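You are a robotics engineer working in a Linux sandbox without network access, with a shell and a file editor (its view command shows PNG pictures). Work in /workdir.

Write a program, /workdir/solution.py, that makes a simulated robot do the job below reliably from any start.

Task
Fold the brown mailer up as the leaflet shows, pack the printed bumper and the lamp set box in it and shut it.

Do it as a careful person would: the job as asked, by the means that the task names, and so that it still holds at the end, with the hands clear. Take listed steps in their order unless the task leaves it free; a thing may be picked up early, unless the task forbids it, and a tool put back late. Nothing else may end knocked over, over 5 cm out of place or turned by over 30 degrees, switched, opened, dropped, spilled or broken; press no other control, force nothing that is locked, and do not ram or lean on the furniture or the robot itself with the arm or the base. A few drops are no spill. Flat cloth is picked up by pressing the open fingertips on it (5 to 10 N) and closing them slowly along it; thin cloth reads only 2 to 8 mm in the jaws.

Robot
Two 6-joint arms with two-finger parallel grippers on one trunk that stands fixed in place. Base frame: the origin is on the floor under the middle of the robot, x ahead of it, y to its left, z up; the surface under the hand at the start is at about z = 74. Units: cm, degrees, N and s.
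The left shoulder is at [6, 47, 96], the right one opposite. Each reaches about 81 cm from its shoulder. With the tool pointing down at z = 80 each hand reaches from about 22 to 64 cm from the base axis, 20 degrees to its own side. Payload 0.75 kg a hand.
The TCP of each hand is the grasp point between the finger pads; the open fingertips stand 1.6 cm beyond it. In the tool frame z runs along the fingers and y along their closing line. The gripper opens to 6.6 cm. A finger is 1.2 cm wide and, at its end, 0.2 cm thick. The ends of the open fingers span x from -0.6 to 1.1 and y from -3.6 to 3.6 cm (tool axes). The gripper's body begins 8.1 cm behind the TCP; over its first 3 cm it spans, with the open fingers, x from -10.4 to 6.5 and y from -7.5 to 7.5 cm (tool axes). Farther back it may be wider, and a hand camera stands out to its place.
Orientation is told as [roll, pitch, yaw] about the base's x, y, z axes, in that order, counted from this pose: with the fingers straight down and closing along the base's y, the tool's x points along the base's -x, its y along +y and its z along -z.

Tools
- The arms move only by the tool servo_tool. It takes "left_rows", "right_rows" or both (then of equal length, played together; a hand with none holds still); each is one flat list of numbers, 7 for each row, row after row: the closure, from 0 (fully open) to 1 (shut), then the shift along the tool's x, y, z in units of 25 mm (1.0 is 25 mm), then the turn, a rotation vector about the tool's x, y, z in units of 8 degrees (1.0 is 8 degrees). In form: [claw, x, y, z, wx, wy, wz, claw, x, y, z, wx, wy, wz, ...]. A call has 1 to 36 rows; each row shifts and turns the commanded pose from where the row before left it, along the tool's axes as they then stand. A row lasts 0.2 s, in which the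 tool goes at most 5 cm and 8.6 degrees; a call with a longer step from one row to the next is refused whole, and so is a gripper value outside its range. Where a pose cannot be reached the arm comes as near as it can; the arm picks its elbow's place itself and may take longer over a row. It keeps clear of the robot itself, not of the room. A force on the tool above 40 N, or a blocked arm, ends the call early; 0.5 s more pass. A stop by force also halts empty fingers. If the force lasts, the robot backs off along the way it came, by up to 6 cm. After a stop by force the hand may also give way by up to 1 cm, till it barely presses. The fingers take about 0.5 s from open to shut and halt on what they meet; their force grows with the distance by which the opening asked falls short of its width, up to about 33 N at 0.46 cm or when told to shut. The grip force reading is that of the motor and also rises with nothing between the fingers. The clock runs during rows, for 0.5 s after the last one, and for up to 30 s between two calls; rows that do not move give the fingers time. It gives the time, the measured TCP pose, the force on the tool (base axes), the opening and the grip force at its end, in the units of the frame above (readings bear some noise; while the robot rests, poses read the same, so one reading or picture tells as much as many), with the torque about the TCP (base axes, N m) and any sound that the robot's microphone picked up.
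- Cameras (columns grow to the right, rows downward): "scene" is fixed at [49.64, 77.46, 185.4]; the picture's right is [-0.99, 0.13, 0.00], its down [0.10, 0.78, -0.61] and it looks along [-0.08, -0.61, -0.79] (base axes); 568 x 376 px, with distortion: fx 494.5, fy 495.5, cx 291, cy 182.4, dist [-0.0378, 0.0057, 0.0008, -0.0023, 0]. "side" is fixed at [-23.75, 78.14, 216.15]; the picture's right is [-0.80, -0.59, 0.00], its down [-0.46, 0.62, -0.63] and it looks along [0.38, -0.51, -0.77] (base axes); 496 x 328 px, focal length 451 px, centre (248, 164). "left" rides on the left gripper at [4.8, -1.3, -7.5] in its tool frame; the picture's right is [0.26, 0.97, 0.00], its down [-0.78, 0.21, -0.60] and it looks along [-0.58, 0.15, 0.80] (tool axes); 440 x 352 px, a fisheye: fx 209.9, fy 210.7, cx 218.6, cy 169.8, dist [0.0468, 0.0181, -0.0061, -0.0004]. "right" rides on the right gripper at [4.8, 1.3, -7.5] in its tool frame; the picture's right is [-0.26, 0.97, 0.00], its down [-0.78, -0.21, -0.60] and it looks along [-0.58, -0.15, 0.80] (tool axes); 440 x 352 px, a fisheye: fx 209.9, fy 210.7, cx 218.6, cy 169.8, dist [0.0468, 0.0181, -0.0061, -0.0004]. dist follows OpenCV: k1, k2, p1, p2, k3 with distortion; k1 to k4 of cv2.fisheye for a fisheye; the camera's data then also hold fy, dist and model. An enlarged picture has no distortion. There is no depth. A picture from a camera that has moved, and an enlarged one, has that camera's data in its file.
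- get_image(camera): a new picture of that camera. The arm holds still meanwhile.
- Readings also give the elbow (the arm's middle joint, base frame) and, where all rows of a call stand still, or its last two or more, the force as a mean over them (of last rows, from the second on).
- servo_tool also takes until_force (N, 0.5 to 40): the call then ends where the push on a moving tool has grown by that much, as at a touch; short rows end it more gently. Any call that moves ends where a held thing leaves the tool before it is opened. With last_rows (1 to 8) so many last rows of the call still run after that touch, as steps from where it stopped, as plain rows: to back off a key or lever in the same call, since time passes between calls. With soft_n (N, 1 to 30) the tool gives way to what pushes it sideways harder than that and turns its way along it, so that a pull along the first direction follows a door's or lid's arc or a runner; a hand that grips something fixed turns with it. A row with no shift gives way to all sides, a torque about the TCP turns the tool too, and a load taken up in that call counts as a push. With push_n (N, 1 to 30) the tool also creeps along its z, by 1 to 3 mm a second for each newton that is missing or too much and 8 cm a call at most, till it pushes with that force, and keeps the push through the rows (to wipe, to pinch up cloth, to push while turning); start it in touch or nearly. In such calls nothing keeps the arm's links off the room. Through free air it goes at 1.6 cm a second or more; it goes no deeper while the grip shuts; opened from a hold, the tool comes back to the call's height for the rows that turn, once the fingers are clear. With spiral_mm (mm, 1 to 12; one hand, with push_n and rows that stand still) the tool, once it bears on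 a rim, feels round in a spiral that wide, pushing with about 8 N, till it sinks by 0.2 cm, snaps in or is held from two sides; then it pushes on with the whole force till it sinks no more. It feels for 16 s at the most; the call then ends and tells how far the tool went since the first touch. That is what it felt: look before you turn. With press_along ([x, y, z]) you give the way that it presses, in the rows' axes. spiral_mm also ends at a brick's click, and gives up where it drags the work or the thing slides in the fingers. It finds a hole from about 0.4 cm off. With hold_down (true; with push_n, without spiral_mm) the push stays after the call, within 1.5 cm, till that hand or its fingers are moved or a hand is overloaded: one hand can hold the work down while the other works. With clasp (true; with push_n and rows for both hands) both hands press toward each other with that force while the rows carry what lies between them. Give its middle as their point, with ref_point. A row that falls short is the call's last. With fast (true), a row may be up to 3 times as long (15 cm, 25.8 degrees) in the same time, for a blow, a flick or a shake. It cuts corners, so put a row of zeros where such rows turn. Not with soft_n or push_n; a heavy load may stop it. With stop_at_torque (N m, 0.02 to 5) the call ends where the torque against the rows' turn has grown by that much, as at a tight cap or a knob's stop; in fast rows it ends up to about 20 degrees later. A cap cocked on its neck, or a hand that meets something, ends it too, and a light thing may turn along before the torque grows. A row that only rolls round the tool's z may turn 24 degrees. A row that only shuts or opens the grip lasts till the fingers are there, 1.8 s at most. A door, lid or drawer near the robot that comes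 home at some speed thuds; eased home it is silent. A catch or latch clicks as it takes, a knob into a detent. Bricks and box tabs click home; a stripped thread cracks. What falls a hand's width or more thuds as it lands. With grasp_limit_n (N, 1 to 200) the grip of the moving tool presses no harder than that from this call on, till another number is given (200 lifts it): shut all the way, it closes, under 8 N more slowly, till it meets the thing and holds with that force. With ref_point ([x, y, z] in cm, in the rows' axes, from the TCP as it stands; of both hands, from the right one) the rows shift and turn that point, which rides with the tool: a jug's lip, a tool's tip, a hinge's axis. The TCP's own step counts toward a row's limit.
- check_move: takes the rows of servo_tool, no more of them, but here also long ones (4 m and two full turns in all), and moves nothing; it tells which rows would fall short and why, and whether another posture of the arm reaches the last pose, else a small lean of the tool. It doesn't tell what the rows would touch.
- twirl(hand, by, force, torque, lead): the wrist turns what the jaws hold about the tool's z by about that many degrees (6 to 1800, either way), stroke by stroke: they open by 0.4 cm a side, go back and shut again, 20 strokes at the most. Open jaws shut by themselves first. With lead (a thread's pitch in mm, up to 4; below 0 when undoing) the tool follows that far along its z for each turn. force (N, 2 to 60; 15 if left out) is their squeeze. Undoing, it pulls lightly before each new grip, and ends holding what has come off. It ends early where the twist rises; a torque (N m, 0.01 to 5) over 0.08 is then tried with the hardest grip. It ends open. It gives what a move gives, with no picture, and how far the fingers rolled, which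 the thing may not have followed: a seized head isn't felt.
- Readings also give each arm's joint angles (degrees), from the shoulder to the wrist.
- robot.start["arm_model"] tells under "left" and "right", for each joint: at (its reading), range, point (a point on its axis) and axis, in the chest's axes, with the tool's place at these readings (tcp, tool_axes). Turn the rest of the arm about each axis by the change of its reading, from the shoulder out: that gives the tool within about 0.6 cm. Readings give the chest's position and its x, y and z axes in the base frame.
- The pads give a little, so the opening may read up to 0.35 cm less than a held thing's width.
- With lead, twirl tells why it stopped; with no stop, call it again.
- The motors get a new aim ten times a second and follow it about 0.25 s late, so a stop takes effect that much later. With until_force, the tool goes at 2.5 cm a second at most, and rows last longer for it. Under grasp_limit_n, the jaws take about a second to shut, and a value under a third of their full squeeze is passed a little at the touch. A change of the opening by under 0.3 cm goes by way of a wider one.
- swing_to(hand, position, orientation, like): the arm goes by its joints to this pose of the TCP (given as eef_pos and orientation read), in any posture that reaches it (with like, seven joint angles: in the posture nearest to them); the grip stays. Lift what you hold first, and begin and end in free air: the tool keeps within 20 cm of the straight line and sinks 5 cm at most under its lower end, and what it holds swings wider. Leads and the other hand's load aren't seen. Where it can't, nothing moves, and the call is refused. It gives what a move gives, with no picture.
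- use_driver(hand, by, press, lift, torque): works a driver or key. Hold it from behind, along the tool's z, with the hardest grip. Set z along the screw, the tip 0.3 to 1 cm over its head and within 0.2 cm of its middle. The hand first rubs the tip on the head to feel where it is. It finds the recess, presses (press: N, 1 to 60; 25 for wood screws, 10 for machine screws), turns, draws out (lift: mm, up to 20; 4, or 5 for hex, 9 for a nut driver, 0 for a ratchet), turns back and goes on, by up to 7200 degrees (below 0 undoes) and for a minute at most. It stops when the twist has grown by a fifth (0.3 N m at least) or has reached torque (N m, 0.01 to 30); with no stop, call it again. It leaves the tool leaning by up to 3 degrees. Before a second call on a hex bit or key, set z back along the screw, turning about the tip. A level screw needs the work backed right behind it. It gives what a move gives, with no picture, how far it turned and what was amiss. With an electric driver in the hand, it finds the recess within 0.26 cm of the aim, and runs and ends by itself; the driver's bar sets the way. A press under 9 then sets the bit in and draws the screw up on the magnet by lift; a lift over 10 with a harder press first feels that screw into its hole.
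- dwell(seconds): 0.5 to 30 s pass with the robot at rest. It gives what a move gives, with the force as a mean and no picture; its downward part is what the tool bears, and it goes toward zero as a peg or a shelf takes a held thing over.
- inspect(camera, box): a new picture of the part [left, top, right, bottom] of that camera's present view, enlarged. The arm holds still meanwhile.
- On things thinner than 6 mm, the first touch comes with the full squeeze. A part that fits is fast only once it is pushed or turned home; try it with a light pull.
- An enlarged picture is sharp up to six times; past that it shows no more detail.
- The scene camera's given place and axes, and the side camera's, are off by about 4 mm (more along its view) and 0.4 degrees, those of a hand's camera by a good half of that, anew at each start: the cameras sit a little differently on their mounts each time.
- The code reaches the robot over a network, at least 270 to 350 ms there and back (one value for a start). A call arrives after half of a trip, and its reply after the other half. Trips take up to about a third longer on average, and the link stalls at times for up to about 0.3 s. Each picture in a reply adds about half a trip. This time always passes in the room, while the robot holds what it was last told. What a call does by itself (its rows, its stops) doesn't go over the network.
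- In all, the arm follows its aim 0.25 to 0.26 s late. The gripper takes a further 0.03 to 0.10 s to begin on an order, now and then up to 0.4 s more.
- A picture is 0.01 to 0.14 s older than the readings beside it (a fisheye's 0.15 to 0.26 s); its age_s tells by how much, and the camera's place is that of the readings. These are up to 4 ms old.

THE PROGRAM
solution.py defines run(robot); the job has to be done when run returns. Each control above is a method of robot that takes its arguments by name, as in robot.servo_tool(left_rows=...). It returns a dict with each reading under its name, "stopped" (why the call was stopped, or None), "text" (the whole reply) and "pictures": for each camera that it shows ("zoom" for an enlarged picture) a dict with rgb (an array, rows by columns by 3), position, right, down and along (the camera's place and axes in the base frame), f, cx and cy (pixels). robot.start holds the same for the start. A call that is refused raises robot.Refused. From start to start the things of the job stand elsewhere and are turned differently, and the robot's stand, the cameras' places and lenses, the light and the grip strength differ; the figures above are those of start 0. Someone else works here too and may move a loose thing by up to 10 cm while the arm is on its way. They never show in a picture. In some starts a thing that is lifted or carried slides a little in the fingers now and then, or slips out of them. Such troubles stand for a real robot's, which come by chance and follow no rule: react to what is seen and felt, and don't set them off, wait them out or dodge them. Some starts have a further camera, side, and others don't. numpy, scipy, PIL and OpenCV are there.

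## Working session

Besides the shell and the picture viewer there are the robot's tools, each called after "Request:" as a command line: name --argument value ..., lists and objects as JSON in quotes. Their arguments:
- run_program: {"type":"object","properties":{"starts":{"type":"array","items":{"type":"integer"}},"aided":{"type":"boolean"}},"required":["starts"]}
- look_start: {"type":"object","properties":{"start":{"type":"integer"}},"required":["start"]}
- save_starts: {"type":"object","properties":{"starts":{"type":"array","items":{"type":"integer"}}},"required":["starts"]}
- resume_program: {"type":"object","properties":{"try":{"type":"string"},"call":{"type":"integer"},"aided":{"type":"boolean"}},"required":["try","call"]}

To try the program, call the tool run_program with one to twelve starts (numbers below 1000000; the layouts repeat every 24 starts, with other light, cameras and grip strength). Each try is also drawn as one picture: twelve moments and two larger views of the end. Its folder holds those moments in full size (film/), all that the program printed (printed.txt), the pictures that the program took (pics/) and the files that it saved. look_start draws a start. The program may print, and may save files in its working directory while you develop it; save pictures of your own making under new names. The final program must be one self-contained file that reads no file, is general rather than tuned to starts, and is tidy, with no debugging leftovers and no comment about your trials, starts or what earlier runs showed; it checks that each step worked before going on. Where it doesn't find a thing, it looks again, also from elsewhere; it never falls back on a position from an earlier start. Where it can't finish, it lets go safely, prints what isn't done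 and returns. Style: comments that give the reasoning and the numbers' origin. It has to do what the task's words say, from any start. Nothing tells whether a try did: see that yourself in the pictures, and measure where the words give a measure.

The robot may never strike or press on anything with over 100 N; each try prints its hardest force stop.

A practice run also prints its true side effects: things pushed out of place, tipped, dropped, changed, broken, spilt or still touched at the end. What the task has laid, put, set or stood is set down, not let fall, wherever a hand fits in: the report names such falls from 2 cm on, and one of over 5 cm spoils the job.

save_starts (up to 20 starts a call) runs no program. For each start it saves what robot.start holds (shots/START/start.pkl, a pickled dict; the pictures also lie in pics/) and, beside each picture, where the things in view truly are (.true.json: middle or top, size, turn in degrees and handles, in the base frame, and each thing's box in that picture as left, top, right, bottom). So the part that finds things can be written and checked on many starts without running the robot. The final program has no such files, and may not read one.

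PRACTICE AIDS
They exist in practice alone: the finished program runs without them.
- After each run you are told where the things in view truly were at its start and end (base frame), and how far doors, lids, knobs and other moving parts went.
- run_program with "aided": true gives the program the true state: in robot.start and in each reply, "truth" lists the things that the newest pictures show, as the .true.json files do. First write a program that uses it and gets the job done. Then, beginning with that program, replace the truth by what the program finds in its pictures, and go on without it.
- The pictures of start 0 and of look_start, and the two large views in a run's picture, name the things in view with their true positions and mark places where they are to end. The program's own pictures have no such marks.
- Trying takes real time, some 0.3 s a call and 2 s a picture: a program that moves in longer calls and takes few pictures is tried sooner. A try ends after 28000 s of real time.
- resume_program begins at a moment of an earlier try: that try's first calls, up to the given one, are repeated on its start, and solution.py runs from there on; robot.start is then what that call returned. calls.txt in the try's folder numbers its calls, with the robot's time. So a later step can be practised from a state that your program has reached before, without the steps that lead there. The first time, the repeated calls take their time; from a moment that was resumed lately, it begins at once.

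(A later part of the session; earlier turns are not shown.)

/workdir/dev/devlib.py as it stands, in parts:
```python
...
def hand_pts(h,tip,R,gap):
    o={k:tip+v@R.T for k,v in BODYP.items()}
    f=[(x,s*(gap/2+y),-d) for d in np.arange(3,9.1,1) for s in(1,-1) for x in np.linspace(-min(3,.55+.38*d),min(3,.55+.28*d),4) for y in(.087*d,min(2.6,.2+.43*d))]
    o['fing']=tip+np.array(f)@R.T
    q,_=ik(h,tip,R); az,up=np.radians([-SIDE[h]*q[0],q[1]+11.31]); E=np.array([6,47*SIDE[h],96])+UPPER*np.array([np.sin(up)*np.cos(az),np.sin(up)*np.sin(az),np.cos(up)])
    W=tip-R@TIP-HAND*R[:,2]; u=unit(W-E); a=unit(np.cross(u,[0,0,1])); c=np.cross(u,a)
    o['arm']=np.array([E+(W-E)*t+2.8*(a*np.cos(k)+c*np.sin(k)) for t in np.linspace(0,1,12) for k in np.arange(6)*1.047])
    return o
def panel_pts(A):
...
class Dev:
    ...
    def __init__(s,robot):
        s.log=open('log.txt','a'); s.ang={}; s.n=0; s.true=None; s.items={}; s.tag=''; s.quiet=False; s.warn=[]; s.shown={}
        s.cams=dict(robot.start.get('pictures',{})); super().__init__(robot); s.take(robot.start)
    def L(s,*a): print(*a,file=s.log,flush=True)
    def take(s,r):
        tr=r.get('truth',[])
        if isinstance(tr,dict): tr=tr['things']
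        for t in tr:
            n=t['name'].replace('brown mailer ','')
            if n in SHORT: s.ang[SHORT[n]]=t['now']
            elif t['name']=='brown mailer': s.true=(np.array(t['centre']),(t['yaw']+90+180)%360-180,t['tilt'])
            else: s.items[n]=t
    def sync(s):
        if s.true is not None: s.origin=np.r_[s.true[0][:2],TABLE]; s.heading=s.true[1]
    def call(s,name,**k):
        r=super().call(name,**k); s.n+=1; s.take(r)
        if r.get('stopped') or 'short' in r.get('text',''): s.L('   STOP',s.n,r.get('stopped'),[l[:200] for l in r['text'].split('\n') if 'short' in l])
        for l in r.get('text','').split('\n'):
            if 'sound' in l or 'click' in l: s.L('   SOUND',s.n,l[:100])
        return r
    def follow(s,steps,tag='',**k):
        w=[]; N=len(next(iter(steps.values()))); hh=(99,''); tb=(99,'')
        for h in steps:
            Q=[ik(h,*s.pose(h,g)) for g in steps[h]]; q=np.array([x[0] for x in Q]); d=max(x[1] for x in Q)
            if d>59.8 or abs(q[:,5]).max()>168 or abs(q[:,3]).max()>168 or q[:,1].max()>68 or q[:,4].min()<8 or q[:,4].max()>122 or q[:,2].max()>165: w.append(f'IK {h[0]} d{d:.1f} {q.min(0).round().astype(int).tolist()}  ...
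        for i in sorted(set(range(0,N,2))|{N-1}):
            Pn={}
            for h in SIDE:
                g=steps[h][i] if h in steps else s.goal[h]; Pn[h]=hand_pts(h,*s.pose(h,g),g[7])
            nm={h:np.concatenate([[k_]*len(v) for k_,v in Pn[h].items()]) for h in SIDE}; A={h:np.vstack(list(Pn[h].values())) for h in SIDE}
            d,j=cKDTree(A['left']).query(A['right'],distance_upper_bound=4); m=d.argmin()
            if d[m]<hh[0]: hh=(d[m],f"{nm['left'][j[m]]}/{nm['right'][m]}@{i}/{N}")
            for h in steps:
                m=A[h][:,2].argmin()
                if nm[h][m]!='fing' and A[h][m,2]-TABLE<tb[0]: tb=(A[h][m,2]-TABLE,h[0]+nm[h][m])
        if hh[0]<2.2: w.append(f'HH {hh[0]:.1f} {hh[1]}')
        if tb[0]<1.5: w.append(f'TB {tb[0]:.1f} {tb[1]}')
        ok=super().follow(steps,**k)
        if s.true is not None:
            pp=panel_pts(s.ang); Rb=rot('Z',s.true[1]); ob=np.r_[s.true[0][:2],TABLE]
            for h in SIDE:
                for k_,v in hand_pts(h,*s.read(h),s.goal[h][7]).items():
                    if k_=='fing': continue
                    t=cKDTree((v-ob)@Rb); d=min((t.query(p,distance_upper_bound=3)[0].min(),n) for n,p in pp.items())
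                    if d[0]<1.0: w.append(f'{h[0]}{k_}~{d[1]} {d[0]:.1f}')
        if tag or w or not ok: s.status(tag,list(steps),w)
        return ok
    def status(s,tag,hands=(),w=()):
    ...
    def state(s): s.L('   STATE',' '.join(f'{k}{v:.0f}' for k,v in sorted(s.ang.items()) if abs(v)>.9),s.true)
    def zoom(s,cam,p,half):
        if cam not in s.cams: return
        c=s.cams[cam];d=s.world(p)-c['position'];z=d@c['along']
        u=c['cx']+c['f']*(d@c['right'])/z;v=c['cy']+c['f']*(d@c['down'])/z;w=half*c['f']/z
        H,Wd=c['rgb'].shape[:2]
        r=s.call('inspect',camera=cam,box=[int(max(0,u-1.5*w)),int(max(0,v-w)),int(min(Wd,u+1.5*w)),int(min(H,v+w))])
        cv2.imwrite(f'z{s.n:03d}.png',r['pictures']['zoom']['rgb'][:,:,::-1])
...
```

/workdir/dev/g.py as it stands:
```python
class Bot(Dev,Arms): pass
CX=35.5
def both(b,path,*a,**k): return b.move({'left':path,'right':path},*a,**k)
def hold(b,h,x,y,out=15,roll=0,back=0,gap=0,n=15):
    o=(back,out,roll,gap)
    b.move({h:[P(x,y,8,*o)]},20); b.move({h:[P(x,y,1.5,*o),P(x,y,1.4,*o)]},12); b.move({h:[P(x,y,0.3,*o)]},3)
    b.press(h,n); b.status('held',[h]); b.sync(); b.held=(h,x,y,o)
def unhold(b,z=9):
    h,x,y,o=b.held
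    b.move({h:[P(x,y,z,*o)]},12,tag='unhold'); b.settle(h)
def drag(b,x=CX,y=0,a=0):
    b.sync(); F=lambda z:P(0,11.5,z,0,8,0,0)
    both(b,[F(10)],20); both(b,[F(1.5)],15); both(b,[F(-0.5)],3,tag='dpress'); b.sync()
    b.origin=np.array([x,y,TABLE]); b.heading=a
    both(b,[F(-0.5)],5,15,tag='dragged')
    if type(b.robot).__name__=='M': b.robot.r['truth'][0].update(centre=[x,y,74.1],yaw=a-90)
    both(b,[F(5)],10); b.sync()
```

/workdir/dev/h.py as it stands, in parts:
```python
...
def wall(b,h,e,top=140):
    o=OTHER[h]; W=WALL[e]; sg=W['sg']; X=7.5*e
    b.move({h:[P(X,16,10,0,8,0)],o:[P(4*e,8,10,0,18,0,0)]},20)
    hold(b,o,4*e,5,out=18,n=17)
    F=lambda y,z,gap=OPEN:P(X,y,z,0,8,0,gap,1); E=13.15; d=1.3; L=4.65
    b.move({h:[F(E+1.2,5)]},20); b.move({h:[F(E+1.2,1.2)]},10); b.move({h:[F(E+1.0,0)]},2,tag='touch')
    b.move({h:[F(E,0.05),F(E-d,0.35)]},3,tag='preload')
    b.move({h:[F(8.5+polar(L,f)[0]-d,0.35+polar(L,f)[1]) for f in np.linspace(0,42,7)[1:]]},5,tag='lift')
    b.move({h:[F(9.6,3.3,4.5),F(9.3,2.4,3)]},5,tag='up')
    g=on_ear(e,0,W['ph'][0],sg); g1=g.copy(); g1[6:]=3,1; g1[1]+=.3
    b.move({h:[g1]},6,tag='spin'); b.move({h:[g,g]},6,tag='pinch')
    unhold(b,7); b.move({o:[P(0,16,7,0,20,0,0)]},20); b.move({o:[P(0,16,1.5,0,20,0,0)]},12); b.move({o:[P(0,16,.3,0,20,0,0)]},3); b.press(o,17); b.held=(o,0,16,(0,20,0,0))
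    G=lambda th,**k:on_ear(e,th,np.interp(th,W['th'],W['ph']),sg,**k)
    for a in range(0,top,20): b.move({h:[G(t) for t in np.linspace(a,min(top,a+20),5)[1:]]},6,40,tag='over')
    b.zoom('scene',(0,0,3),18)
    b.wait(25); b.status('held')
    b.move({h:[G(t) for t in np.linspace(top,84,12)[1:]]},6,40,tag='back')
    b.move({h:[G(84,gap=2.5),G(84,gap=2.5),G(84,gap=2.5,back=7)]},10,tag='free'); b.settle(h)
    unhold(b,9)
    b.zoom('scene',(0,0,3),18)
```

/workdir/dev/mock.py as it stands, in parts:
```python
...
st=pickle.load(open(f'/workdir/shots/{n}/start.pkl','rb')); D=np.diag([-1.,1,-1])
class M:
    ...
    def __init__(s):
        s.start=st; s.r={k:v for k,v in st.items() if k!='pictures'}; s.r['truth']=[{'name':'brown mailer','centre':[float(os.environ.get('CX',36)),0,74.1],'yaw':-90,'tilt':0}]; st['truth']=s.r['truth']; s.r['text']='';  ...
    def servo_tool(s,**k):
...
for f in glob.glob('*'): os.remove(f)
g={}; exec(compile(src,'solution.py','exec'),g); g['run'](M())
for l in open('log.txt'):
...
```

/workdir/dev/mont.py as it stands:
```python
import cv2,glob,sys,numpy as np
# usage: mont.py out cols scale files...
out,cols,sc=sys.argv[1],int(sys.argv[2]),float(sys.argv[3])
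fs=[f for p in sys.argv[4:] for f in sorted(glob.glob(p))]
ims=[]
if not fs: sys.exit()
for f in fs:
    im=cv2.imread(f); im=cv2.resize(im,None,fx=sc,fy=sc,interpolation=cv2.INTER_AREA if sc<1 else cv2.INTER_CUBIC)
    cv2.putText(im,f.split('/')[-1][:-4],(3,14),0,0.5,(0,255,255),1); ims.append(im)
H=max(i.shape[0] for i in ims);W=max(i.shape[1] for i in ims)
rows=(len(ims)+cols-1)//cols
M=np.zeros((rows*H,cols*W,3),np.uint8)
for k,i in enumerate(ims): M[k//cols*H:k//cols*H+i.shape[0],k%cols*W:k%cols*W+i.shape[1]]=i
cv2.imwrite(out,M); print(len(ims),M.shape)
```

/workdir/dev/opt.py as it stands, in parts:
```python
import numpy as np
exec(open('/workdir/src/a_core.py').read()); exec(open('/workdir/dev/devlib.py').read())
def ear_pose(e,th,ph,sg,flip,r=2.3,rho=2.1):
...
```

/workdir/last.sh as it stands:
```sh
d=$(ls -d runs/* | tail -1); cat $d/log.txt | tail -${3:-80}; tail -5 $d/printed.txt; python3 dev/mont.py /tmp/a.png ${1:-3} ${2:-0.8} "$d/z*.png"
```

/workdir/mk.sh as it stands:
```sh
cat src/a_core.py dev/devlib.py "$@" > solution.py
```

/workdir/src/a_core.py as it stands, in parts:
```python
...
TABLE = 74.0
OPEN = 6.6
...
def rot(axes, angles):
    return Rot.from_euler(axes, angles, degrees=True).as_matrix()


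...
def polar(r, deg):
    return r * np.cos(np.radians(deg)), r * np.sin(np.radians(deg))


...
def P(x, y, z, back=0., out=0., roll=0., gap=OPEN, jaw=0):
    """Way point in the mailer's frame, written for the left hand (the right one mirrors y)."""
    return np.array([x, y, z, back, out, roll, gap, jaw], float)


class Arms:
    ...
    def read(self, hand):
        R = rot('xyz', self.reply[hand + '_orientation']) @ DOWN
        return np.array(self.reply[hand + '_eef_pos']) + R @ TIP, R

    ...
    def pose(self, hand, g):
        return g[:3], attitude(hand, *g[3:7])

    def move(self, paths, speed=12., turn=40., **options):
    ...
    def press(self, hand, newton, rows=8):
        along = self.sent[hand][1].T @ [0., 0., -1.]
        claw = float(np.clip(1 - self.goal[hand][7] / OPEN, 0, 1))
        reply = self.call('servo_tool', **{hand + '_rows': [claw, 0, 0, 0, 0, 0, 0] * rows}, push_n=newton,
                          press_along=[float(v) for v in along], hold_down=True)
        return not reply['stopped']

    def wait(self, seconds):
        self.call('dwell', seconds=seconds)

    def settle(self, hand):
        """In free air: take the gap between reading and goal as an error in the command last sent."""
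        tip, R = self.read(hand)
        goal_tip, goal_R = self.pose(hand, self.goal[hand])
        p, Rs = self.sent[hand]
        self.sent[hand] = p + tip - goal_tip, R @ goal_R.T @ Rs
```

View /tmp/a.png

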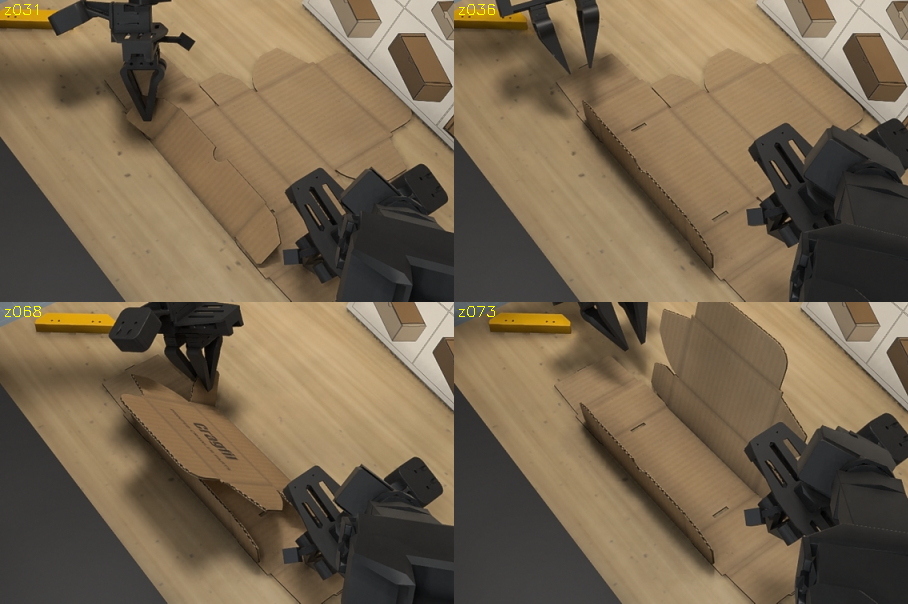

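```bash
cd /workdir
python3 - <<'E'
s=open('/workdir/dev/devlib.py').read()
old=s[s.index("        ok=super().follow(steps,**k)"):s.index("        if tag or w or not ok")]
new='''        if s.true is not None:
            pp=panel_pts(s.ang); Rb=rot('Z',s.true[1]); ob=np.r_[s.true[0][:2],TABLE]
            pn=np.concatenate([[n]*len(p) for n,p in pp.items()]); T=cKDTree(np.vstack(list(pp.values()))); worst={}
            for i in sorted(set(range(0,N,2))|{N-1}):
                for h in steps:
                    for k_,v in hand_pts(h,*s.pose(h,steps[h][i]),steps[h][i][7]).items():
                        pl=np.maximum(v[:,0]-17.5,v[:,2]-84).min()
                        if pl<1: worst[h[0]+k_+'~plat']=min(worst.get(h[0]+k_+'~plat',(9,0)),(pl,i))
                        if k_=='fing': continue
                        d,j=T.query((v-ob)@Rb,distance_upper_bound=3); m=d.argmin()
                        if d[m]<1.2: n=f'{h[0]}{k_}~{pn[j[m]]}'; worst[n]=min(worst.get(n,(9,0)),(d[m],i))
            w+=[f'{n} {d:.1f}@{i}/{N}' for n,(d,i) in worst.items()]
        ok=super().follow(steps,**k)
'''
s=s.replace(old,new); open('/workdir/dev/devlib.py','w').write(s)
s=open('/workdir/dev/mock.py').read()
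s=s.replace("st['truth']=s.r['truth'];","st['truth']=s.r['truth']; s.r['truth'][0]['centre'][1]=float(os.environ.get('CY',0));")
s=s.replace("g['run'](M())","""m=M()
for kv in os.environ.get('ANG','').split():
    k,v=kv.split('='); m.r['truth'].append({'name':{b:a for a,b in g['SHORT'].items()}[k],'now':float(v)})
for h in('left','right'):
    if os.environ.get('UP'): m.r[h+'_eef_pos']=st[h+'_eef_pos']=[35,22 if h=='left' else -18,90]
g['run'](m)""")
open('/workdir/dev/mock.py','w').write(s)
E
cat > dev/i.py <<'E'
def inside(b,h,x=-1.5,y=-1.5):
    o=(0,18,-180,0)
    b.move({h:[P(-3,20,15,0,10,b.goal[h][6],0),P(-3,20,15,0,10,-180,0),P(x,y,10,*o)]},20,80)
    b.move({h:[P(x,y,1.5,*o),P(x,y,1.4,*o)]},12); b.move({h:[P(x,y,0.3,*o)]},3)
    b.press(h,17); b.status('held',[h]); b.sync(); b.held=(h,x,y,o)
def ear(b,h,e,out=62,z=3.3,wait=4):
    th=b.ang.get('F' if e<0 else 'B',83); x0=5.15+z/np.tan(np.radians(th))
    def B(ph,rho=None,gap=None):
        y,n=polar(rho or np.interp(ph,[90,180],[3.2,2.3]),ph)
        return P(e*(x0-n),8.5+y,z,0,out,-90,np.clip(n+2.8,0,OPEN) if gap is None else gap,-e)
    s=B(-50,4); s1=s.copy(); s1[1:3]=17,6
    b.move({h:[s1]},20,60); b.settle(h); b.move({h:[s]},10)
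    b.move({h:[B(p) for p in(-30,-10,10,30)]},5,tag='break')
    b.move({h:[B(p) for p in(50,70,90)]},5,tag='sweep')
    b.move({h:[B(p) for p in(110,130,150)]},5,tag='sweep')
    c=P(e*(x0-.15),6.2,z,0,out,-90,0); b.move({h:[c,c,c]},4,tag='clamp'); b.wait(wait)
    b.move({h:[B(140,gap=5),B(110),B(80,4),P(e*2,16,6,0,out,-90,3,-e)]},8,tag='free')
E
cat > dev/r1.py <<'E'
def run(robot):
    b=Bot(robot); b.sync(); b.ang.setdefault('B',83); b.ang.setdefault('F',82)
    b.move({'left':[P(2,20,12,0,40,-90,0)]},15)
    inside(b,'right'); ear(b,'left',-1); b.state(); ear(b,'left',1); b.state(); b.zoom('scene',(0,0,5),18)
    b.move({'left':[P(-3,20,15,0,30,-90,0)]},15)
    unhold(b,10); b.move({'right':[P(-3,20,12,0,20,-180,0),P(-3,20,12,0,40,-90,0)]},20,60)
    inside(b,'left'); ear(b,'right',-1); b.state(); ear(b,'right',1); b.state(); b.zoom('scene',(0,0,5),18)
E
sh mk.sh dev/g.py dev/h.py dev/i.py dev/r1.py; UP=1 CX=36 CY=4.9 ANG="F=82 B=83" python3 dev/mock.py
```

```text
4    rcam~lid 1.1@1/2
6    IK l d30.5 [15, 13, 131, 69, 48, -173] [16, 27, 147, 103, 60, -129]
7    IK l d25.9 [20, 28, 141, 107, 59, -175] [30, 34, 146, 117, 60, -174]
8 break   IK l d27.9 [26, 34, 137, 112, 58, -173] [28, 35, 139, 115, 59, -171]
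9 sweep   IK l d29.8 [28, 35, 132, 112, 56, -169] [31, 35, 135, 114, 58, -167]
18 sweep   lbig~Lw 0.4@3/4; lrail~Lw 1.0@3/4
19 clamp   lrail~Lw 1.0@2/5; lbig~Lw 0.4@2/5
21 free   lrail~Lw 1.1@0/11; lbig~Lw 0.4@2/11
28    lcam~lid 1.1@1/2
42 sweep   rbig~Rw 0.4@3/4; rrail~Rw 1.0@3/4
43 clamp   rrail~Rw 1.0@2/5; rbig~Rw 0.4@2/5
45 free   rrail~Rw 1.1@0/11; rbig~Rw 0.4@2/11
```

```bash
cd /workdir; python3 - <<'E'
s=open('/workdir/dev/g.py').read()
s=s.replace("def drag(b,x=CX,y=0,a=0):\n    b.sync(); F=lambda z:P(0,11.5,z,0,8,0,0)","def drag(b,x=CX,y=0,a=0,Y=11.5):\n    b.sync(); F=lambda z:P(0,Y,z,0,8,0,0)")
open('/workdir/dev/g.py','w').write(s)
s=open('/workdir/dev/i.py').read()
s=s.replace("out=62,z=3.3","out=65,z=3.6").replace("x=-1.5,y=-1.5","x=-2,y=-1.5")
open('/workdir/dev/i.py','w').write(s)
s=open('/workdir/dev/r1.py').read()
s=s.replace("    b.move({'left':[P(2,20","    b.move({'left':[P(0,19,10,0,20,0,0)]},15,60); drag(b,36,-0.5,0,17.5)\n    b.move({'left':[P(2,20")
open('/workdir/dev/r1.py','w').write(s)
E
sh mk.sh dev/g.py dev/h.py dev/i.py dev/r1.py; UP=1 CX=36 CY=4.9 ANG="F=82 B=83" python3 dev/mock.py
```

```text
5 dragged   lbig~Lw 0.1@5/6
6    lbig~Lw 0.1@0/3
12    IK l d32.2 [24, 15, 127, 74, 44, -172] [27, 30, 143, 114, 62, -126]
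13    IK l d28.7 [31, 31, 135, 117, 60, -173] [39, 36, 141, 125, 61, -172]; TB 1.4 lcam
14 break   IK l d30.5 [35, 37, 131, 120, 59, -171] [37, 37, 134, 123, 59, -169]; TB 1.4 lcam
15 sweep   TB 1.4 lcam
16 sweep   TB 1.4 lcam
17 clamp   TB 1.4 lcam
19 free   TB 1.4 lcam
21    TB 1.4 lcam
22 break   TB 1.4 lcam
23 sweep   TB 1.4 lcam
24 sweep   TB 1.4 lcam; lbig~Lw 0.6@3/4
25 clamp   TB 1.4 lcam; lbig~Lw 0.5@2/5
27 free   TB 1.4 lcam; lbig~Lw 0.6@0/11
36    IK r d27.7 [25, 12, 137, 83, 43, -173] [25, 30, 144, 112, 62, -136]
37    IK r d28.1 [28, 31, 136, 115, 60, -173] [37, 36, 142, 124, 62, -173]; TB 1.4 rcam
38 break   IK r d29.9 [34, 36, 132, 119, 59, -172] [35, 37, 135, 122, 60, -169]; TB 1.4 rcam
39 sweep   IK r d32.1 [34, 37, 127, 119, 57, -168] [37, 38, 131, 120, 59, -166]; TB 1.4 rcam
40 sweep   TB 1.4 rcam
41 clamp   TB 1.4 rcam
43 free   TB 1.4 rcam
45    TB 1.4 rcam
46 break   TB 1.4 rcam
47 sweep   TB 1.4 rcam
48 sweep   TB 1.4 rcam; rbig~Rw 0.6@3/4
49 clamp   TB 1.4 rcam; rbig~Rw 0.5@2/5
51 free   TB 1.4 rcam; rbig~Rw 0.6@0/11
```

```bash
cd /workdir; python3 - <<'E'
s=open('/workdir/dev/i.py').read()
s=s.replace("z,0,out,-90","z,-7*e,out,-90").replace("c=P(e*(x0-.15)","c=P(e*(5.15-.45-.15)").replace("16,6,0,out","16,6,-7*e,out")
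open('/workdir/dev/i.py','w').write(s)
E
sh mk.sh dev/g.py dev/h.py dev/i.py dev/r1.py; UP=1 CX=36 CY=4.9 ANG="F=82 B=83" python3 dev/mock.py | grep -v "^[0-9]* [a-z]* *TB 1.[34] .cam$"
```

```text
5 dragged   lbig~Lw 0.1@5/6
6    lbig~Lw 0.1@0/3
13    TB 1.1 lcam
14 break   TB 1.2 lcam
17 clamp   TB 1.1 lcam; lcam~Li 1.0@2/5
19 free   TB 1.2 lcam; lcam~Li 1.1@0/11
21    TB 1.1 lcam
22 break   TB 1.2 lcam
24 sweep   TB 1.3 lcam; lbig~Lw 0.7@3/4; lrail~Lw 1.1@3/4
25 clamp   TB 1.1 lcam; lcam~Li 1.0@2/5; lbig~Lw 0.6@0/5
27 free   TB 1.2 lcam; lrail~Lw 1.1@0/11; lcam~Li 1.1@0/11; lbig~Lw 0.8@2/11
37    TB 1.1 rcam
38 break   TB 1.2 rcam
41 clamp   TB 1.1 rcam; rcam~Ri 1.0@2/5
43 free   TB 1.2 rcam; rcam~Ri 1.1@0/11
45    TB 1.1 rcam
46 break   TB 1.2 rcam
48 sweep   TB 1.3 rcam; rbig~Rw 0.7@3/4; rrail~Rw 1.1@3/4
49 clamp   TB 1.1 rcam; rcam~Ri 1.0@2/5; rbig~Rw 0.6@0/5
51 free   TB 1.2 rcam; rrail~Rw 1.1@0/11; rcam~Ri 1.1@0/11; rbig~Rw 0.8@2/11
```

Request:
resume_program --try "runs/043_start6" --call 73 --aided true

```text
start 6: the program ran to its end; ended at 300 s after 50 calls; force stops 0; side effects: mailer is still touched; picture: runs/044_start6/film.png
truly, at the start (base frame, cm): brown mailer middle [37.9, 1.3, 74.1], turned -96.0 degrees; printed bumper middle [34.1, 37.4, 74.8], turned 142.0 degrees; brown mailer inside top [38.3, 1.2, 74.3], turned -96.0 degrees; lamp set box middle [33.4, -26.6, 74.9], turned -78.0 degrees; brown mailer right wall top middle [36.3, -13.6, 74.1], turned to -0.0 degrees (shut 90.0, open 0.0); brown mailer right outer wall middle [36.7, -10.4, 74.1], turned to -0.0 degrees (shut 90.0, open 0.0); brown mailer right inner wall middle [36.0, -16.7, 74.1], turned to -0.0 degrees (shut 90.0, open 0.0); brown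 mailer right front ear middle [28.9, -8.6, 74.1], turned to -0.0 degrees (shut 90.0, open 0.0); brown mailer left front ear middle [31.1, 12.8, 74.1], turned to -0.0 degrees (shut 90.0, open 0.0); brown mailer left wall top middle [39.4, 16.2, 74.1], turned to -0.0 degrees (shut 90.0, open 0.0); brown mailer left outer wall middle [39.1, 13.0, 74.1], turned to -0.0 degrees (shut 90.0, open 0.0); brown mailer left inner wall middle [39.7, 19.3, 74.1], turned to -0.0 degrees (shut 90.0, open 0.0); brown mailer right back ear middle [44.6, -10.2, 74.1], turned to 0.0 degrees (shut 90.0, open 0.0); brown mailer front wall middle [29.9, 2.1, 74.1], turned to 0.0 degrees (shut 90.0, open 0.0); brown mailer left back ear middle [46.9, 11.2, 74.1], turned to 0.0 degrees (shut 90.0, open 0.0); brown mailer back wall middle [45.9, 0.5, 74.1], turned to -0.0 degrees (shut 90.0, open 0.0)
truly, at the end (base frame, cm): brown mailer middle [37.5, 0.3, 74.1], turned -89.0 degrees; printed bumper middle [34.1, 37.4, 74.8], turned 142.0 degrees; brown mailer inside top [37.9, 0.3, 74.3], turned -89.0 degrees; lamp set box middle [33.4, -26.6, 74.9], turned -78.0 degrees; brown mailer front wall middle [31.3, 0.3, 76.8], turned to 66.8 degrees (shut 90.0, open 0.0); brown mailer right wall top middle [37.7, -14.6, 74.2], turned to -0.3 degrees (shut 90.0, open 0.0); brown mailer right inner wall middle [37.7, -17.8, 74.2], turned to 0.2 degrees (shut 90.0, open 0.0); brown mailer right front ear middle [33.4, -7.7, 77.6], turned to 102.2 degrees (shut 90.0, open 0.0); brown mailer right outer wall middle [37.7, -11.4, 74.2], turned to 0.2 degrees (shut 90.0, open 0.0); brown mailer back wall middle [43.4, 0.4, 77.0], turned to 75.4 degrees (shut 90.0, open 0.0); brown mailer right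 back ear middle [41.3, -7.7, 77.4], turned to 101.2 degrees (shut 90.0, open 0.0); brown mailer left front ear middle [33.2, 8.3, 77.6], turned to 101.1 degrees (shut 90.0, open 0.0); brown mailer right lid wing middle [45.4, -9.4, 84.7], turned to 4.8 degrees (shut 90.0, open 0.0); brown mailer left back ear middle [41.2, 8.4, 77.4], turned to 101.1 degrees (shut 90.0, open 0.0); brown mailer left outer wall middle [37.4, 12.1, 74.2], turned to 0.2 degrees (shut 90.0, open 0.0); brown mailer lid middle [45.5, 0.4, 84.6], turned to -0.4 degrees (shut 90.0, open 0.0)
truly, parts that move: brown mailer right wall top turns from 90 (shut) to 0 (open) degrees: -0 at the start, -0.8 to 1.7 on the way, -0.3 at the end; brown mailer right outer wall turns from 90 (shut) to 0 (open) degrees: -0 at the start, -5 to 0.6 on the way, 0.2 at the end; brown mailer right inner wall turns from 90 (shut) to 0 (open) degrees: -0 at the start, -0 to 2.5 on the way, 0.2 at the end; brown mailer right front ear turns from 90 (shut) to 0 (open) degrees: -0 at the start, -5.9 to 172 on the way, 102.2 at the end; brown mailer left front ear turns from 90 (shut) to 0 (open) degrees: -0 at the start, -39.1 to 172 on the way, 101.1 at the end; brown mailer left wall top turns from 90 (shut) to 0 (open) degrees: -0 at the start, -0.1 to 0.9 on the way, -0.1 at the end; brown mailer left outer wall turns from 90 (shut) to 0 (open) degrees: -0 at the start, -0.1 to 0.6 on the way, 0.2 at the end; brown mailer left inner wall turns from 90 (shut) to 0 (open) degrees: -0 at the start, -0 to 0.1 on the way, 0.1 at the end
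```

```bash
cd /workdir; sh last.sh 2 0.8 | sed 's/TB 1.[0-9] .cam//'
```

```text
4 dpress |l -0.2,17.7,0.4 e-0.2,0.2,0.9 F-11,9,18 w0.0 |r 0.2,-17.0,0.7 e0.2,0.5,1.2 F-5,-6,6 w0.0 |box 0.0,0.0 0 B83 F82 Lbe-9 Lfe6 Rw2
5 dragged |l 0.4,17.7,0.5 e0.4,0.2,1.0 F-8,10,8 w0.0 |r 0.6,-16.9,0.8 e0.6,0.6,1.3 F10,10,-8 w0.0 |box 0.9,0.9 1 !! lbig~Lw 0.2@4/6
11 held |r -1.2,2.6,0.6 e0.8,1.1,0.3 F-10,-15,19 w0.0 |box 0.4,0.7 0 B75
13  |l -8.4,11.2,3.4 e0.3,0.1,-0.2 F-6,5,8 w0.0 |box 0.0,0.1 0 !! 
14 break |l -6.1,11.3,3.7 e0.1,0.1,-0.1 F-8,5,7 w4.5 |box 0.0,0.1 0 F84 Lfe35 !! 
15 sweep |l -5.1,8.5,3.7 e0.3,0.0,-0.2 F-4,4,8 w6.5 |box 0.1,0.1 0 F89 Lfe106 !! 
16 sweep |l -5.9,6.4,3.8 e0.5,0.2,-0.0 F0,3,5 w4.1 |box 0.1,0.2 0 F70 Lfe148 !! 
17 clamp |l -4.3,6.3,3.8 e0.3,0.1,0.2 F-12,15,16 w0.7 |box 0.1,0.2 0 F90 Lfe172 !! ; lcam~Li 1.0@2/5
19 free |l -3.3,15.8,6.5 e0.2,-0.2,0.3 F8,-4,-12 w3.0 |box 0.1,0.2 0 F71 Lfe101 !! ; lcam~Li 1.0@0/11
   STATE B75 F71 Lbe-9 Lfe101 Rbe-1 Rfe-1 Rw2 (array([37.4,  1.3, 74.1]), 1.0, 0)
21  |l 9.2,11.0,3.6 e-0.0,-0.1,-0.0 F-9,5,7 w0.0 |box 0.1,0.2 0 !! 
22 break |l 6.8,11.5,4.0 e0.1,0.2,0.1 F12,-3,-11 w4.3 |box 0.1,0.2 0 B86 Lbe43 !! 
23 sweep |l 6.2,8.6,4.0 e0.3,0.1,0.0 F-9,7,6 w6.0 |box 0.1,0.2 0 B83 Lbe104 !! 
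24 sweep |l 6.9,6.3,3.8 e0.1,0.1,-0.1 F-9,7,6 w4.1 |box 0.1,0.2 0 B71 Lbe146 !! ; lbig~Lw 0.4@3/4; lrail~Lw 1.1@3/4
25 clamp |l 5.2,6.8,3.3 e0.7,0.6,-0.3 F16,-4,-10 w0.5 |box 0.1,0.5 2 B96 Lbe172 !! ; lrail~Lw 0.8@0/5; lcam~Li 1.0@2/5
27 free |l 3.5,15.9,6.3 e0.0,-0.1,0.2 F8,-4,-11 w3.0 |box 0.1,0.5 2 B74 Lbe101 !! ; lrail~Lw 1.0@0/11; lcam~Li 1.1@0/11; lbig~Lw 0.3@2/11
   STATE B74 F71 Lbe101 Lfe101 Rbe-1 Rfe-1 Rw2 (array([37.4,  1.6, 74.1]), 3.0, 0)
29 unhold |r -1.6,1.7,7.9 e0.4,0.2,-2.1 F-0,-0,-7 w0.0 |box 0.0,0.3 2
32  |l -2.0,-1.3,1.1 e0.0,0.2,-0.3 F1,-3,5 w0.0 |box 0.0,0.3 2 !! lrail~Lfe 1.0@4/5
33  |l -1.9,-1.4,0.7 e0.1,0.1,0.4 F-7,10,12 w0.0 |box 0.2,-0.0 2 !! lrail~Lfe 0.5@1/2
34 held |l -1.7,-1.7,0.6 e0.3,-0.2,0.3 F-9,13,20 w0.0 |box 0.3,-0.2 2
36  |r -9.3,-11.1,3.4 e0.1,-0.0,-0.2 F-7,-5,7 w0.0 |box 0.1,-0.1 0 !! 
37 break |r -7.2,-11.3,3.7 e-0.2,0.0,-0.2 F-9,-8,8 w4.4 |box 0.1,-0.1 0 F86 Rfe11 !! 
38 sweep |r -6.0,-8.9,3.3 e0.1,-0.4,-0.6 F-9,-12,6 w6.0 |box 0.2,-0.0 1 F91 Rfe111 !! 
39 sweep |r -6.7,-6.5,3.5 e0.4,-0.2,-0.3 F7,1,3 w4.1 |box 0.2,-0.0 1 F46 Rfe172 !! 
40 clamp |r -3.5,-6.2,4.5 e1.1,-0.0,0.9 F-4,-5,14 w0.6 |box 0.2,-0.0 1 F91 !! ; rcam~Ri 1.0@4/6
42 free |r -3.6,-15.9,6.3 e-0.1,0.1,0.1 F8,5,-12 w3.1 |box 0.2,-0.1 0 F67 Rfe102 !! ; rcam~Ri 1.1@0/11
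   STATE B73 F67 Lbe101 Lfe101 Rbe-1 Rfe102 Rw2 (array([37.8,  0.8, 74.1]), 3.0, 0)
44  |r 9.3,-10.8,3.5 e-0.0,0.3,-0.1 F-12,-6,7 w0.0 |box 0.2,-0.1 0 !! 
45 break |r 7.0,-11.3,3.7 e0.2,-0.0,-0.2 F15,3,-11 w4.3 |box 0.2,-0.1 0 B93 Rbe42 !! 
46 sweep |r 6.3,-8.5,3.9 e0.3,0.0,-0.0 F-10,-7,8 w6.5 |box 0.2,-0.1 0 B88 Rbe101 !! 
47 sweep |r 6.9,-6.2,3.7 e-0.0,0.1,-0.2 F-12,-7,7 w4.2 |box 0.2,-0.1 0 B74 Rbe141 !! ; rbig~Rw 0.6@3/4
48 clamp |r 5.6,-6.8,3.5 e1.1,-0.6,-0.1 F20,6,-8 w0.6 |box -0.0,-0.5 -2 B93 Rbe172 Rw5 !! ; rrail~Rw 1.0@0/6; rcam~Ri 0.9@4/6
50 free |r 3.3,-15.9,6.2 e-0.2,0.1,0.0 F12,4,-11 w3.0 |box -0.1,-0.6 -2 B75 Rbe101 !! ; rrail~Rw 1.0@2/11; rcam~Ri 1.0@0/11; rbig~Rw 0.3@0/11
   STATE B75 F67 Lbe101 Lfe101 Rbe101 Rfe102 Rw5 (array([37.5,  0.3, 74.1]), 1.0, 0)
```

```bash
cd /workdir
python3 - <<'E'
s=open('/workdir/dev/devlib.py').read()
s=s.replace("        if tag or w or not ok: s.status","        if tag or w or not ok or any(abs(v-s.shown.get(k,0))>3 for k,v in s.ang.items()): s.status")
s=s.replace("if tb[0]<1.5","if tb[0]<1.0").replace("if d[m]<1.2:","if d[m]<0.9:")
s=s.replace("super().__init__(robot); s.take(robot.start)","super().__init__(robot); s.take(robot.start); s.shown=dict(s.ang)")
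open('/workdir/dev/devlib.py','w').write(s)
E
cat > dev/j.py <<'E'
def rehold(b,h,x,y,out=18,roll=-180,back=0):
    o=(back,out,roll,0)
    b.move({h:[P(x,y,1.5,*o),P(x,y,1.4,*o)]},12); b.move({h:[P(x,y,0.3,*o)]},3)
    b.press(h,17); b.status('held',[h]); b.sync(); b.held=(h,x,y,o)
def flap(b,h,X=-2.3):
    F=lambda y,z,gap=OPEN,jaw=-1,out=8:P(X,y,z,0,out,-180,gap,jaw); E=20.85; d=1.3; L=12.03
    b.move({h:[P(X,20,14,0,8,b.goal[h][6],OPEN),P(X,20,14,0,8,-180,OPEN),F(E+1.2,5)]},20,80); b.move({h:[F(E+1.2,1.2)]},10); b.move({h:[F(E+1.0,0)]},2,tag='touch')
    b.move({h:[F(E,0.05),F(E-d,0.35)]},3,tag='preload')
    b.move({h:[F(8.82+polar(L,f)[0]-d,0.35+polar(L,f)[1]) for f in np.linspace(0,42,10)[1:]]},6,tag='lift')
    for f,g in((65,3),(80,0),(90,0)): b.move({h:[F(9.1+polar(10.2,f)[0],polar(10.2,f)[1],g)]},6,tag='raise')
    b.zoom('scene',(0,0,5),14)
    X=-1
    def C(ps,rho=4.2,jaw=-1,gap=0):
        z,y=polar(rho,ps); return F(8.6-y,6+z,gap,jaw)
    for ps in(15,30,45): b.move({h:[C(ps)]},5,tag='roll')
    b.move({h:[C(50,jaw=1,gap=1),C(55,jaw=1,gap=5),C(70,jaw=1,gap=6)]},5,tag='open')
    for ps,g in((90,6),(110,5),(130,3.9),(150,2.7),(165,1.7)): b.move({h:[C(ps,4,1,g)]},5,tag='roll')
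    b.zoom('scene',(0,0,5),14)
    c=F(8.5,2.1,0,0); b.move({h:[c,c,c]},4,tag='clamp'); b.zoom('scene',(0,0,5),14)
    b.move({h:[F(8.5,2.1,3,0),F(8.5,2.1,3,0),F(8.5,9,3,0)]},10,tag='free')
E
cat > dev/r1.py <<'E'
def run(robot):
    b=Bot(robot); b.sync(); b.goal['left'][6]=-180; b.goal['left'][7]=0
    b.move({'left':[P(-1.7,0,3,0,18,-180,0),P(-1.7,5,3,0,18,-180,0)]},10); b.settle('left'); rehold(b,'left',-1.7,5)
    b.move({'right':[P(0,20,12,0,30,-90,3)]},15,60)
    flap(b,'right'); b.state(); b.zoom('scene',(0,0,5),14)
E
sh mk.sh dev/g.py dev/h.py dev/i.py dev/j.py dev/r1.py; UP=1 CX=37.5 ANG="F=67 B=75" python3 dev/mock.py
```

```text
(no output)
```

Request:
resume_program --try "runs/044_start6" --call 123 --aided true

```text
start 6: the program ran to its end; ended at 340 s after 24 calls; force stops 1, the hardest at 40 N; side effects: mailer is still touched; mailer left front ear is still touched; picture: runs/045_start6/film.png
truly, at the start (base frame, cm): brown mailer middle [37.9, 1.3, 74.1], turned -96.0 degrees; printed bumper middle [34.1, 37.4, 74.8], turned 142.0 degrees; brown mailer inside top [38.3, 1.2, 74.3], turned -96.0 degrees; lamp set box middle [33.4, -26.6, 74.9], turned -78.0 degrees; brown mailer right wall top middle [36.3, -13.6, 74.1], turned to -0.0 degrees (shut 90.0, open 0.0); brown mailer right outer wall middle [36.7, -10.4, 74.1], turned to -0.0 degrees (shut 90.0, open 0.0); brown mailer right inner wall middle [36.0, -16.7, 74.1], turned to -0.0 degrees (shut 90.0, open 0.0); brown mailer right front ear middle [28.9, -8.6, 74.1], turned to -0.0 degrees (shut 90.0, open 0.0); brown mailer left front ear middle [31.1, 12.8, 74.1], turned to -0.0 degrees (shut 90.0, open 0.0); brown mailer left wall top middle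 [39.4, 16.2, 74.1], turned to -0.0 degrees (shut 90.0, open 0.0); brown mailer left outer wall middle [39.1, 13.0, 74.1], turned to -0.0 degrees (shut 90.0, open 0.0); brown mailer left inner wall middle [39.7, 19.3, 74.1], turned to -0.0 degrees (shut 90.0, open 0.0); brown mailer right back ear middle [44.6, -10.2, 74.1], turned to 0.0 degrees (shut 90.0, open 0.0); brown mailer front wall middle [29.9, 2.1, 74.1], turned to 0.0 degrees (shut 90.0, open 0.0); brown mailer left back ear middle [46.9, 11.2, 74.1], turned to 0.0 degrees (shut 90.0, open 0.0); brown mailer back wall middle [45.9, 0.5, 74.1], turned to -0.0 degrees (shut 90.0, open 0.0)
truly, at the end (base frame, cm): brown mailer middle [38.4, 1.9, 74.1], turned -72.0 degrees; printed bumper middle [34.1, 37.4, 74.8], turned 142.0 degrees; brown mailer inside top [38.7, 2.0, 74.3], turned -72.0 degrees; lamp set box middle [33.4, -26.6, 74.9], turned -78.0 degrees; brown mailer left front ear middle [32.0, 9.5, 77.3], turned to 70.9 degrees (shut 90.0, open 0.0); brown mailer left back ear middle [39.7, 10.8, 77.5], turned to 100.7 degrees (shut 90.0, open 0.0); brown mailer left outer wall middle [34.8, 13.1, 74.2], turned to 0.2 degrees (shut 90.0, open 0.0); brown mailer front wall middle [32.8, 0.1, 76.9], turned to 76.5 degrees (shut 90.0, open 0.0); brown mailer right front ear middle [36.8, -9.7, 77.0], turned to 22.0 degrees (shut 90.0, open 0.0); brown mailer back wall middle [44.2, 3.7, 76.9], turned to 70.3 degrees (shut 90.0, open 0.0); brown mailer right lid wing middle [49.7, -4.8, 84.4], turned to 2.3 degrees (shut 90.0, open 0.0); brown mailer left wall top middle [33.8, 16.1, 74.2], turned to -0.1 degrees (shut 90.0, open 0.0); brown mailer right back ear middle [47.4, -6.5, 76.7], turned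 to -1.4 degrees (shut 90.0, open 0.0); brown mailer right outer wall middle [41.9, -9.3, 74.2], turned to 0.1 degrees (shut 90.0, open 0.0); brown mailer right wall top middle [42.9, -12.4, 74.2], turned to -0.2 degrees (shut 90.0, open 0.0); brown mailer left inner wall middle [32.9, 19.1, 74.2], turned to 0.0 degrees (shut 90.0, open 0.0)
truly, parts that move: brown mailer right wall top turns from 90 (shut) to 0 (open) degrees: -0 at the start, -0.4 to -0 on the way, -0.2 at the end; brown mailer right outer wall turns from 90 (shut) to 0 (open) degrees: -0 at the start, -0 to 0.1 on the way, 0.1 at the end; brown mailer right inner wall turns from 90 (shut) to 0 (open) degrees: -0 at the start, -0 to 0.3 on the way, 0.2 at the end; brown mailer right front ear turns from 90 (shut) to 0 (open) degrees: -0 at the start, -1 to 36.9 on the way, 22 at the end; brown mailer left front ear turns from 90 (shut) to 0 (open) degrees: -0 at the start, -0 to 172 on the way, 70.9 at the end; brown mailer left wall top turns from 90 (shut) to 0 (open) degrees: -0 at the start, -0.1 to 0.5 on the way, -0.1 at the end; brown mailer left outer wall turns from 90 (shut) to 0 (open) degrees: -0 at the start, -0 to 0.6 on the way, 0.2 at the end; brown mailer left inner wall turns from 90 (shut) to 0 (open) degrees: -0 at the start, -0 to 0.1 on the way, 0 at the end
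```

```bash
cd /workdir; tail -2 runs/044_start6/calls.txt | cut -c1-150; sh last.sh 2 0.8
```

```text
122 296.4 s dwell
123 299.6 s servo_tool
2  |l -1.5,5.0,1.8 e0.2,-0.0,0.4 F0,-2,9 w0.0 |box -0.1,0.1 0 Lfe77
3  |l -1.5,5.2,0.6 e0.2,0.2,0.3 F-2,11,11 w0.0 |box -0.4,0.6 -2 F85 Lfe70
4 held |l -1.4,4.7,0.5 e0.3,-0.3,0.2 F-4,15,20 w0.0 |box -0.4,0.1 -2 Lfe68
8 touch |r -2.0,-18.7,1.2 e0.3,-0.2,0.7 F-13,-5,5 w6.6 |box 0.1,-0.1 0 Rw2
9 preload |r -1.9,-17.3,1.5 e0.4,-1.0,0.7 F-13,-10,4 w6.5 |box 0.1,-0.1 0 F81 Lfe69 Rfe27
10 lift |r -2.3,-13.6,9.4 e-0.0,-0.4,0.6 F0,-1,-8 w6.6 |box 0.1,-0.1 0 F76 Lfe72 Rfe22
11 raise |r -2.2,-12.4,10.0 e0.1,-0.4,0.6 F-15,-9,-0 w3.0 |box 0.1,-0.1 0
12 raise |r -2.3,-11.3,10.5 e-0.0,-0.4,0.4 F-15,-9,0 w0.0 |box 0.1,-0.1 0
13 raise |r -2.3,-9.6,10.7 e0.0,-0.5,0.5 F-16,-10,0 w0.0 |box 0.1,-0.1 0
14 roll |r -0.9,-8.0,10.5 e0.1,-0.4,0.5 F-18,-10,-0 w0.0 |box 0.0,-0.2 0
15 roll |r -0.9,-6.8,10.2 e0.1,-0.3,0.6 F-17,-12,-0 w0.0 |box 0.0,-0.2 0
16 roll |r -0.8,-6.0,9.6 e0.2,-0.3,0.6 F-16,-11,1 w0.0 |box 0.0,-0.2 0
17 open |r -0.9,-8.1,7.5 e0.1,-0.5,0.4 F3,2,5 w6.0 |box 0.0,-0.2 0
18 roll |r -0.9,-8.1,6.1 e0.1,-0.5,0.5 F2,1,5 w6.0 |box 0.0,-0.2 0
19 roll |r -0.9,-7.7,4.8 e0.1,-0.4,0.5 F-4,-4,5 w5.0 |box 0.0,-0.2 0
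20 roll |r -0.9,-7.8,3.7 e0.1,-0.4,0.5 F3,1,4 w4.0 |box 0.0,-0.2 0
21 roll |r -0.8,-8.4,2.8 e0.2,-0.4,0.5 F3,3,4 w2.7 |box 0.0,-0.2 0
22 roll |r -0.9,-8.9,2.3 e0.1,-0.5,0.3 F10,7,-0 w1.7 |box 0.0,-0.2 0
23 clamp |r -1.0,-9.0,2.3 e-0.0,-0.5,0.2 F5,4,-8 w0.0 |box 0.1,-0.3 0
24 free |r -0.6,-9.2,9.3 e0.4,-0.7,0.3 F-0,-0,-8 w3.0 |box 0.1,-0.3 0
   STATE B70 F76 Lbe101 Lfe71 Rbe-1 Rfe22 Rw2 (array([38.4,  1.9, 74.1]), 18.0, 0)
```

```bash
cd /workdir
python3 - <<'E'
s=open('/workdir/dev/h.py').read()
s=s.replace("P(0,16,","P(0,17.5,").replace("b.held=(o,0,16,","b.held=(o,0,17.5,")
open('/workdir/dev/h.py','w').write(s)
E
cat > dev/i.py <<'E'
def inside(b,h,x=-1.7,y=-1.5):
    o=(0,18,-180,0)
    b.move({h:[P(-3,20,15,0,10,b.goal[h][6],0),P(-3,20,15,0,10,-180,0),P(x-1,y,10,*o)]},20,80)
    b.move({h:[P(x,y,1.5,*o),P(x,y,1.4,*o)]},12,tag='in'); b.move({h:[P(x,y,0.3,*o)]},3,tag='in')
    b.press(h,17); b.status('held',[h]); b.sync(); b.held=(h,x,y,o)
def ear(b,h,e,out=65,z=3.6,wait=3):
    x0=5.28
    def B(ph,rho=None):
        y,n=polar(rho or np.interp(ph,[90,180],[3.2,2.3]),ph)
        return P(e*(x0-n),8.5+y,z,-5*e,out,-90,np.clip(n+np.interp(ph,[60,90,110],[2.8,1.5,.15]),0,OPEN),-e)
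    s=B(-50,4.5); s1=s.copy(); s1[1:3]=17,6
    b.move({h:[s1]},20,60); b.settle(h); b.move({h:[s]},10)
    b.move({h:[B(p) for p in(-30,-10,10,30)]},5,tag='break')
    b.move({h:[B(p) for p in(50,70,90)]},5,tag='sweep')
    b.move({h:[B(p) for p in(110,130,150)]},5,tag='sweep')
    c=P(e*(x0-.3),6.2,z,-5*e,out,-90,0); b.move({h:[c,c,c]},4,tag='clamp'); b.wait(wait)
    b.move({h:[B(150),B(130),B(110),B(95),P(e*2.2,11,z+1,-5*e,out,-90,5,-e),P(e*2.2,16,7,-5*e,out,-90,3,-e)]},8,tag='free')
E
cat > dev/r1.py <<'E'
def run(robot):
    b=Bot(robot); drag(b,40,0,0); wall(b,'left',-1); b.state()
    b.move({'left':[P(0,18,12,0,10,0,0)]},20)
    drag(b,34,4,0); wall(b,'left',1); b.state()
    b.move({'left':[P(0,19,10,0,20,0,0)]},15,60); drag(b,35.5,-0.5,0,17.5)
    b.move({'left':[P(2,20,12,0,40,-90,0)]},15)
    inside(b,'right'); ear(b,'left',-1); b.state(); ear(b,'left',1); b.state()
    b.move({'left':[P(-3,20,15,0,30,-90,0)]},15)
    unhold(b,10); b.move({'right':[P(-3,20,12,0,20,-180,0),P(-3,20,12,0,40,-90,0)]},20,60)
    inside(b,'left'); ear(b,'right',-1); b.state(); ear(b,'right',1); b.state(); b.zoom('scene',(0,0,5),18)
    b.move({'left':[P(-1.7,-1.5,3,0,18,-180,0),P(-1.7,2.3,3,0,18,-180,0)]},10); b.settle('left'); rehold(b,'left',-1.7,2.3)
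    b.move({'right':[P(0,20,12,0,30,-90,3)]},15,60)
    flap(b,'right'); b.state(); b.zoom('scene',(0,0,5),14)
E
sed -i "s/    b.zoom('scene',(0,0,3),18)//" dev/h.py
sh mk.sh dev/g.py dev/h.py dev/i.py dev/j.py dev/r1.py; CX=37.5 python3 dev/mock.py | grep -E "IK|HH|TB|plat"
```

```text
138 open   HH 1.3 rail/fing@4/5
139 roll   HH 0.9 rail/fing@1/2
140 roll   HH 0.8 rail/rail@1/2
141 roll   HH 0.4 rail/rail@0/2
142 roll   HH 0.5 rail/rail@0/1
143 roll   HH 0.6 rail/rail@0/1
145 clamp   HH 0.6 rail/rail@0/3
147 free   HH 0.6 rail/rail@0/7
```

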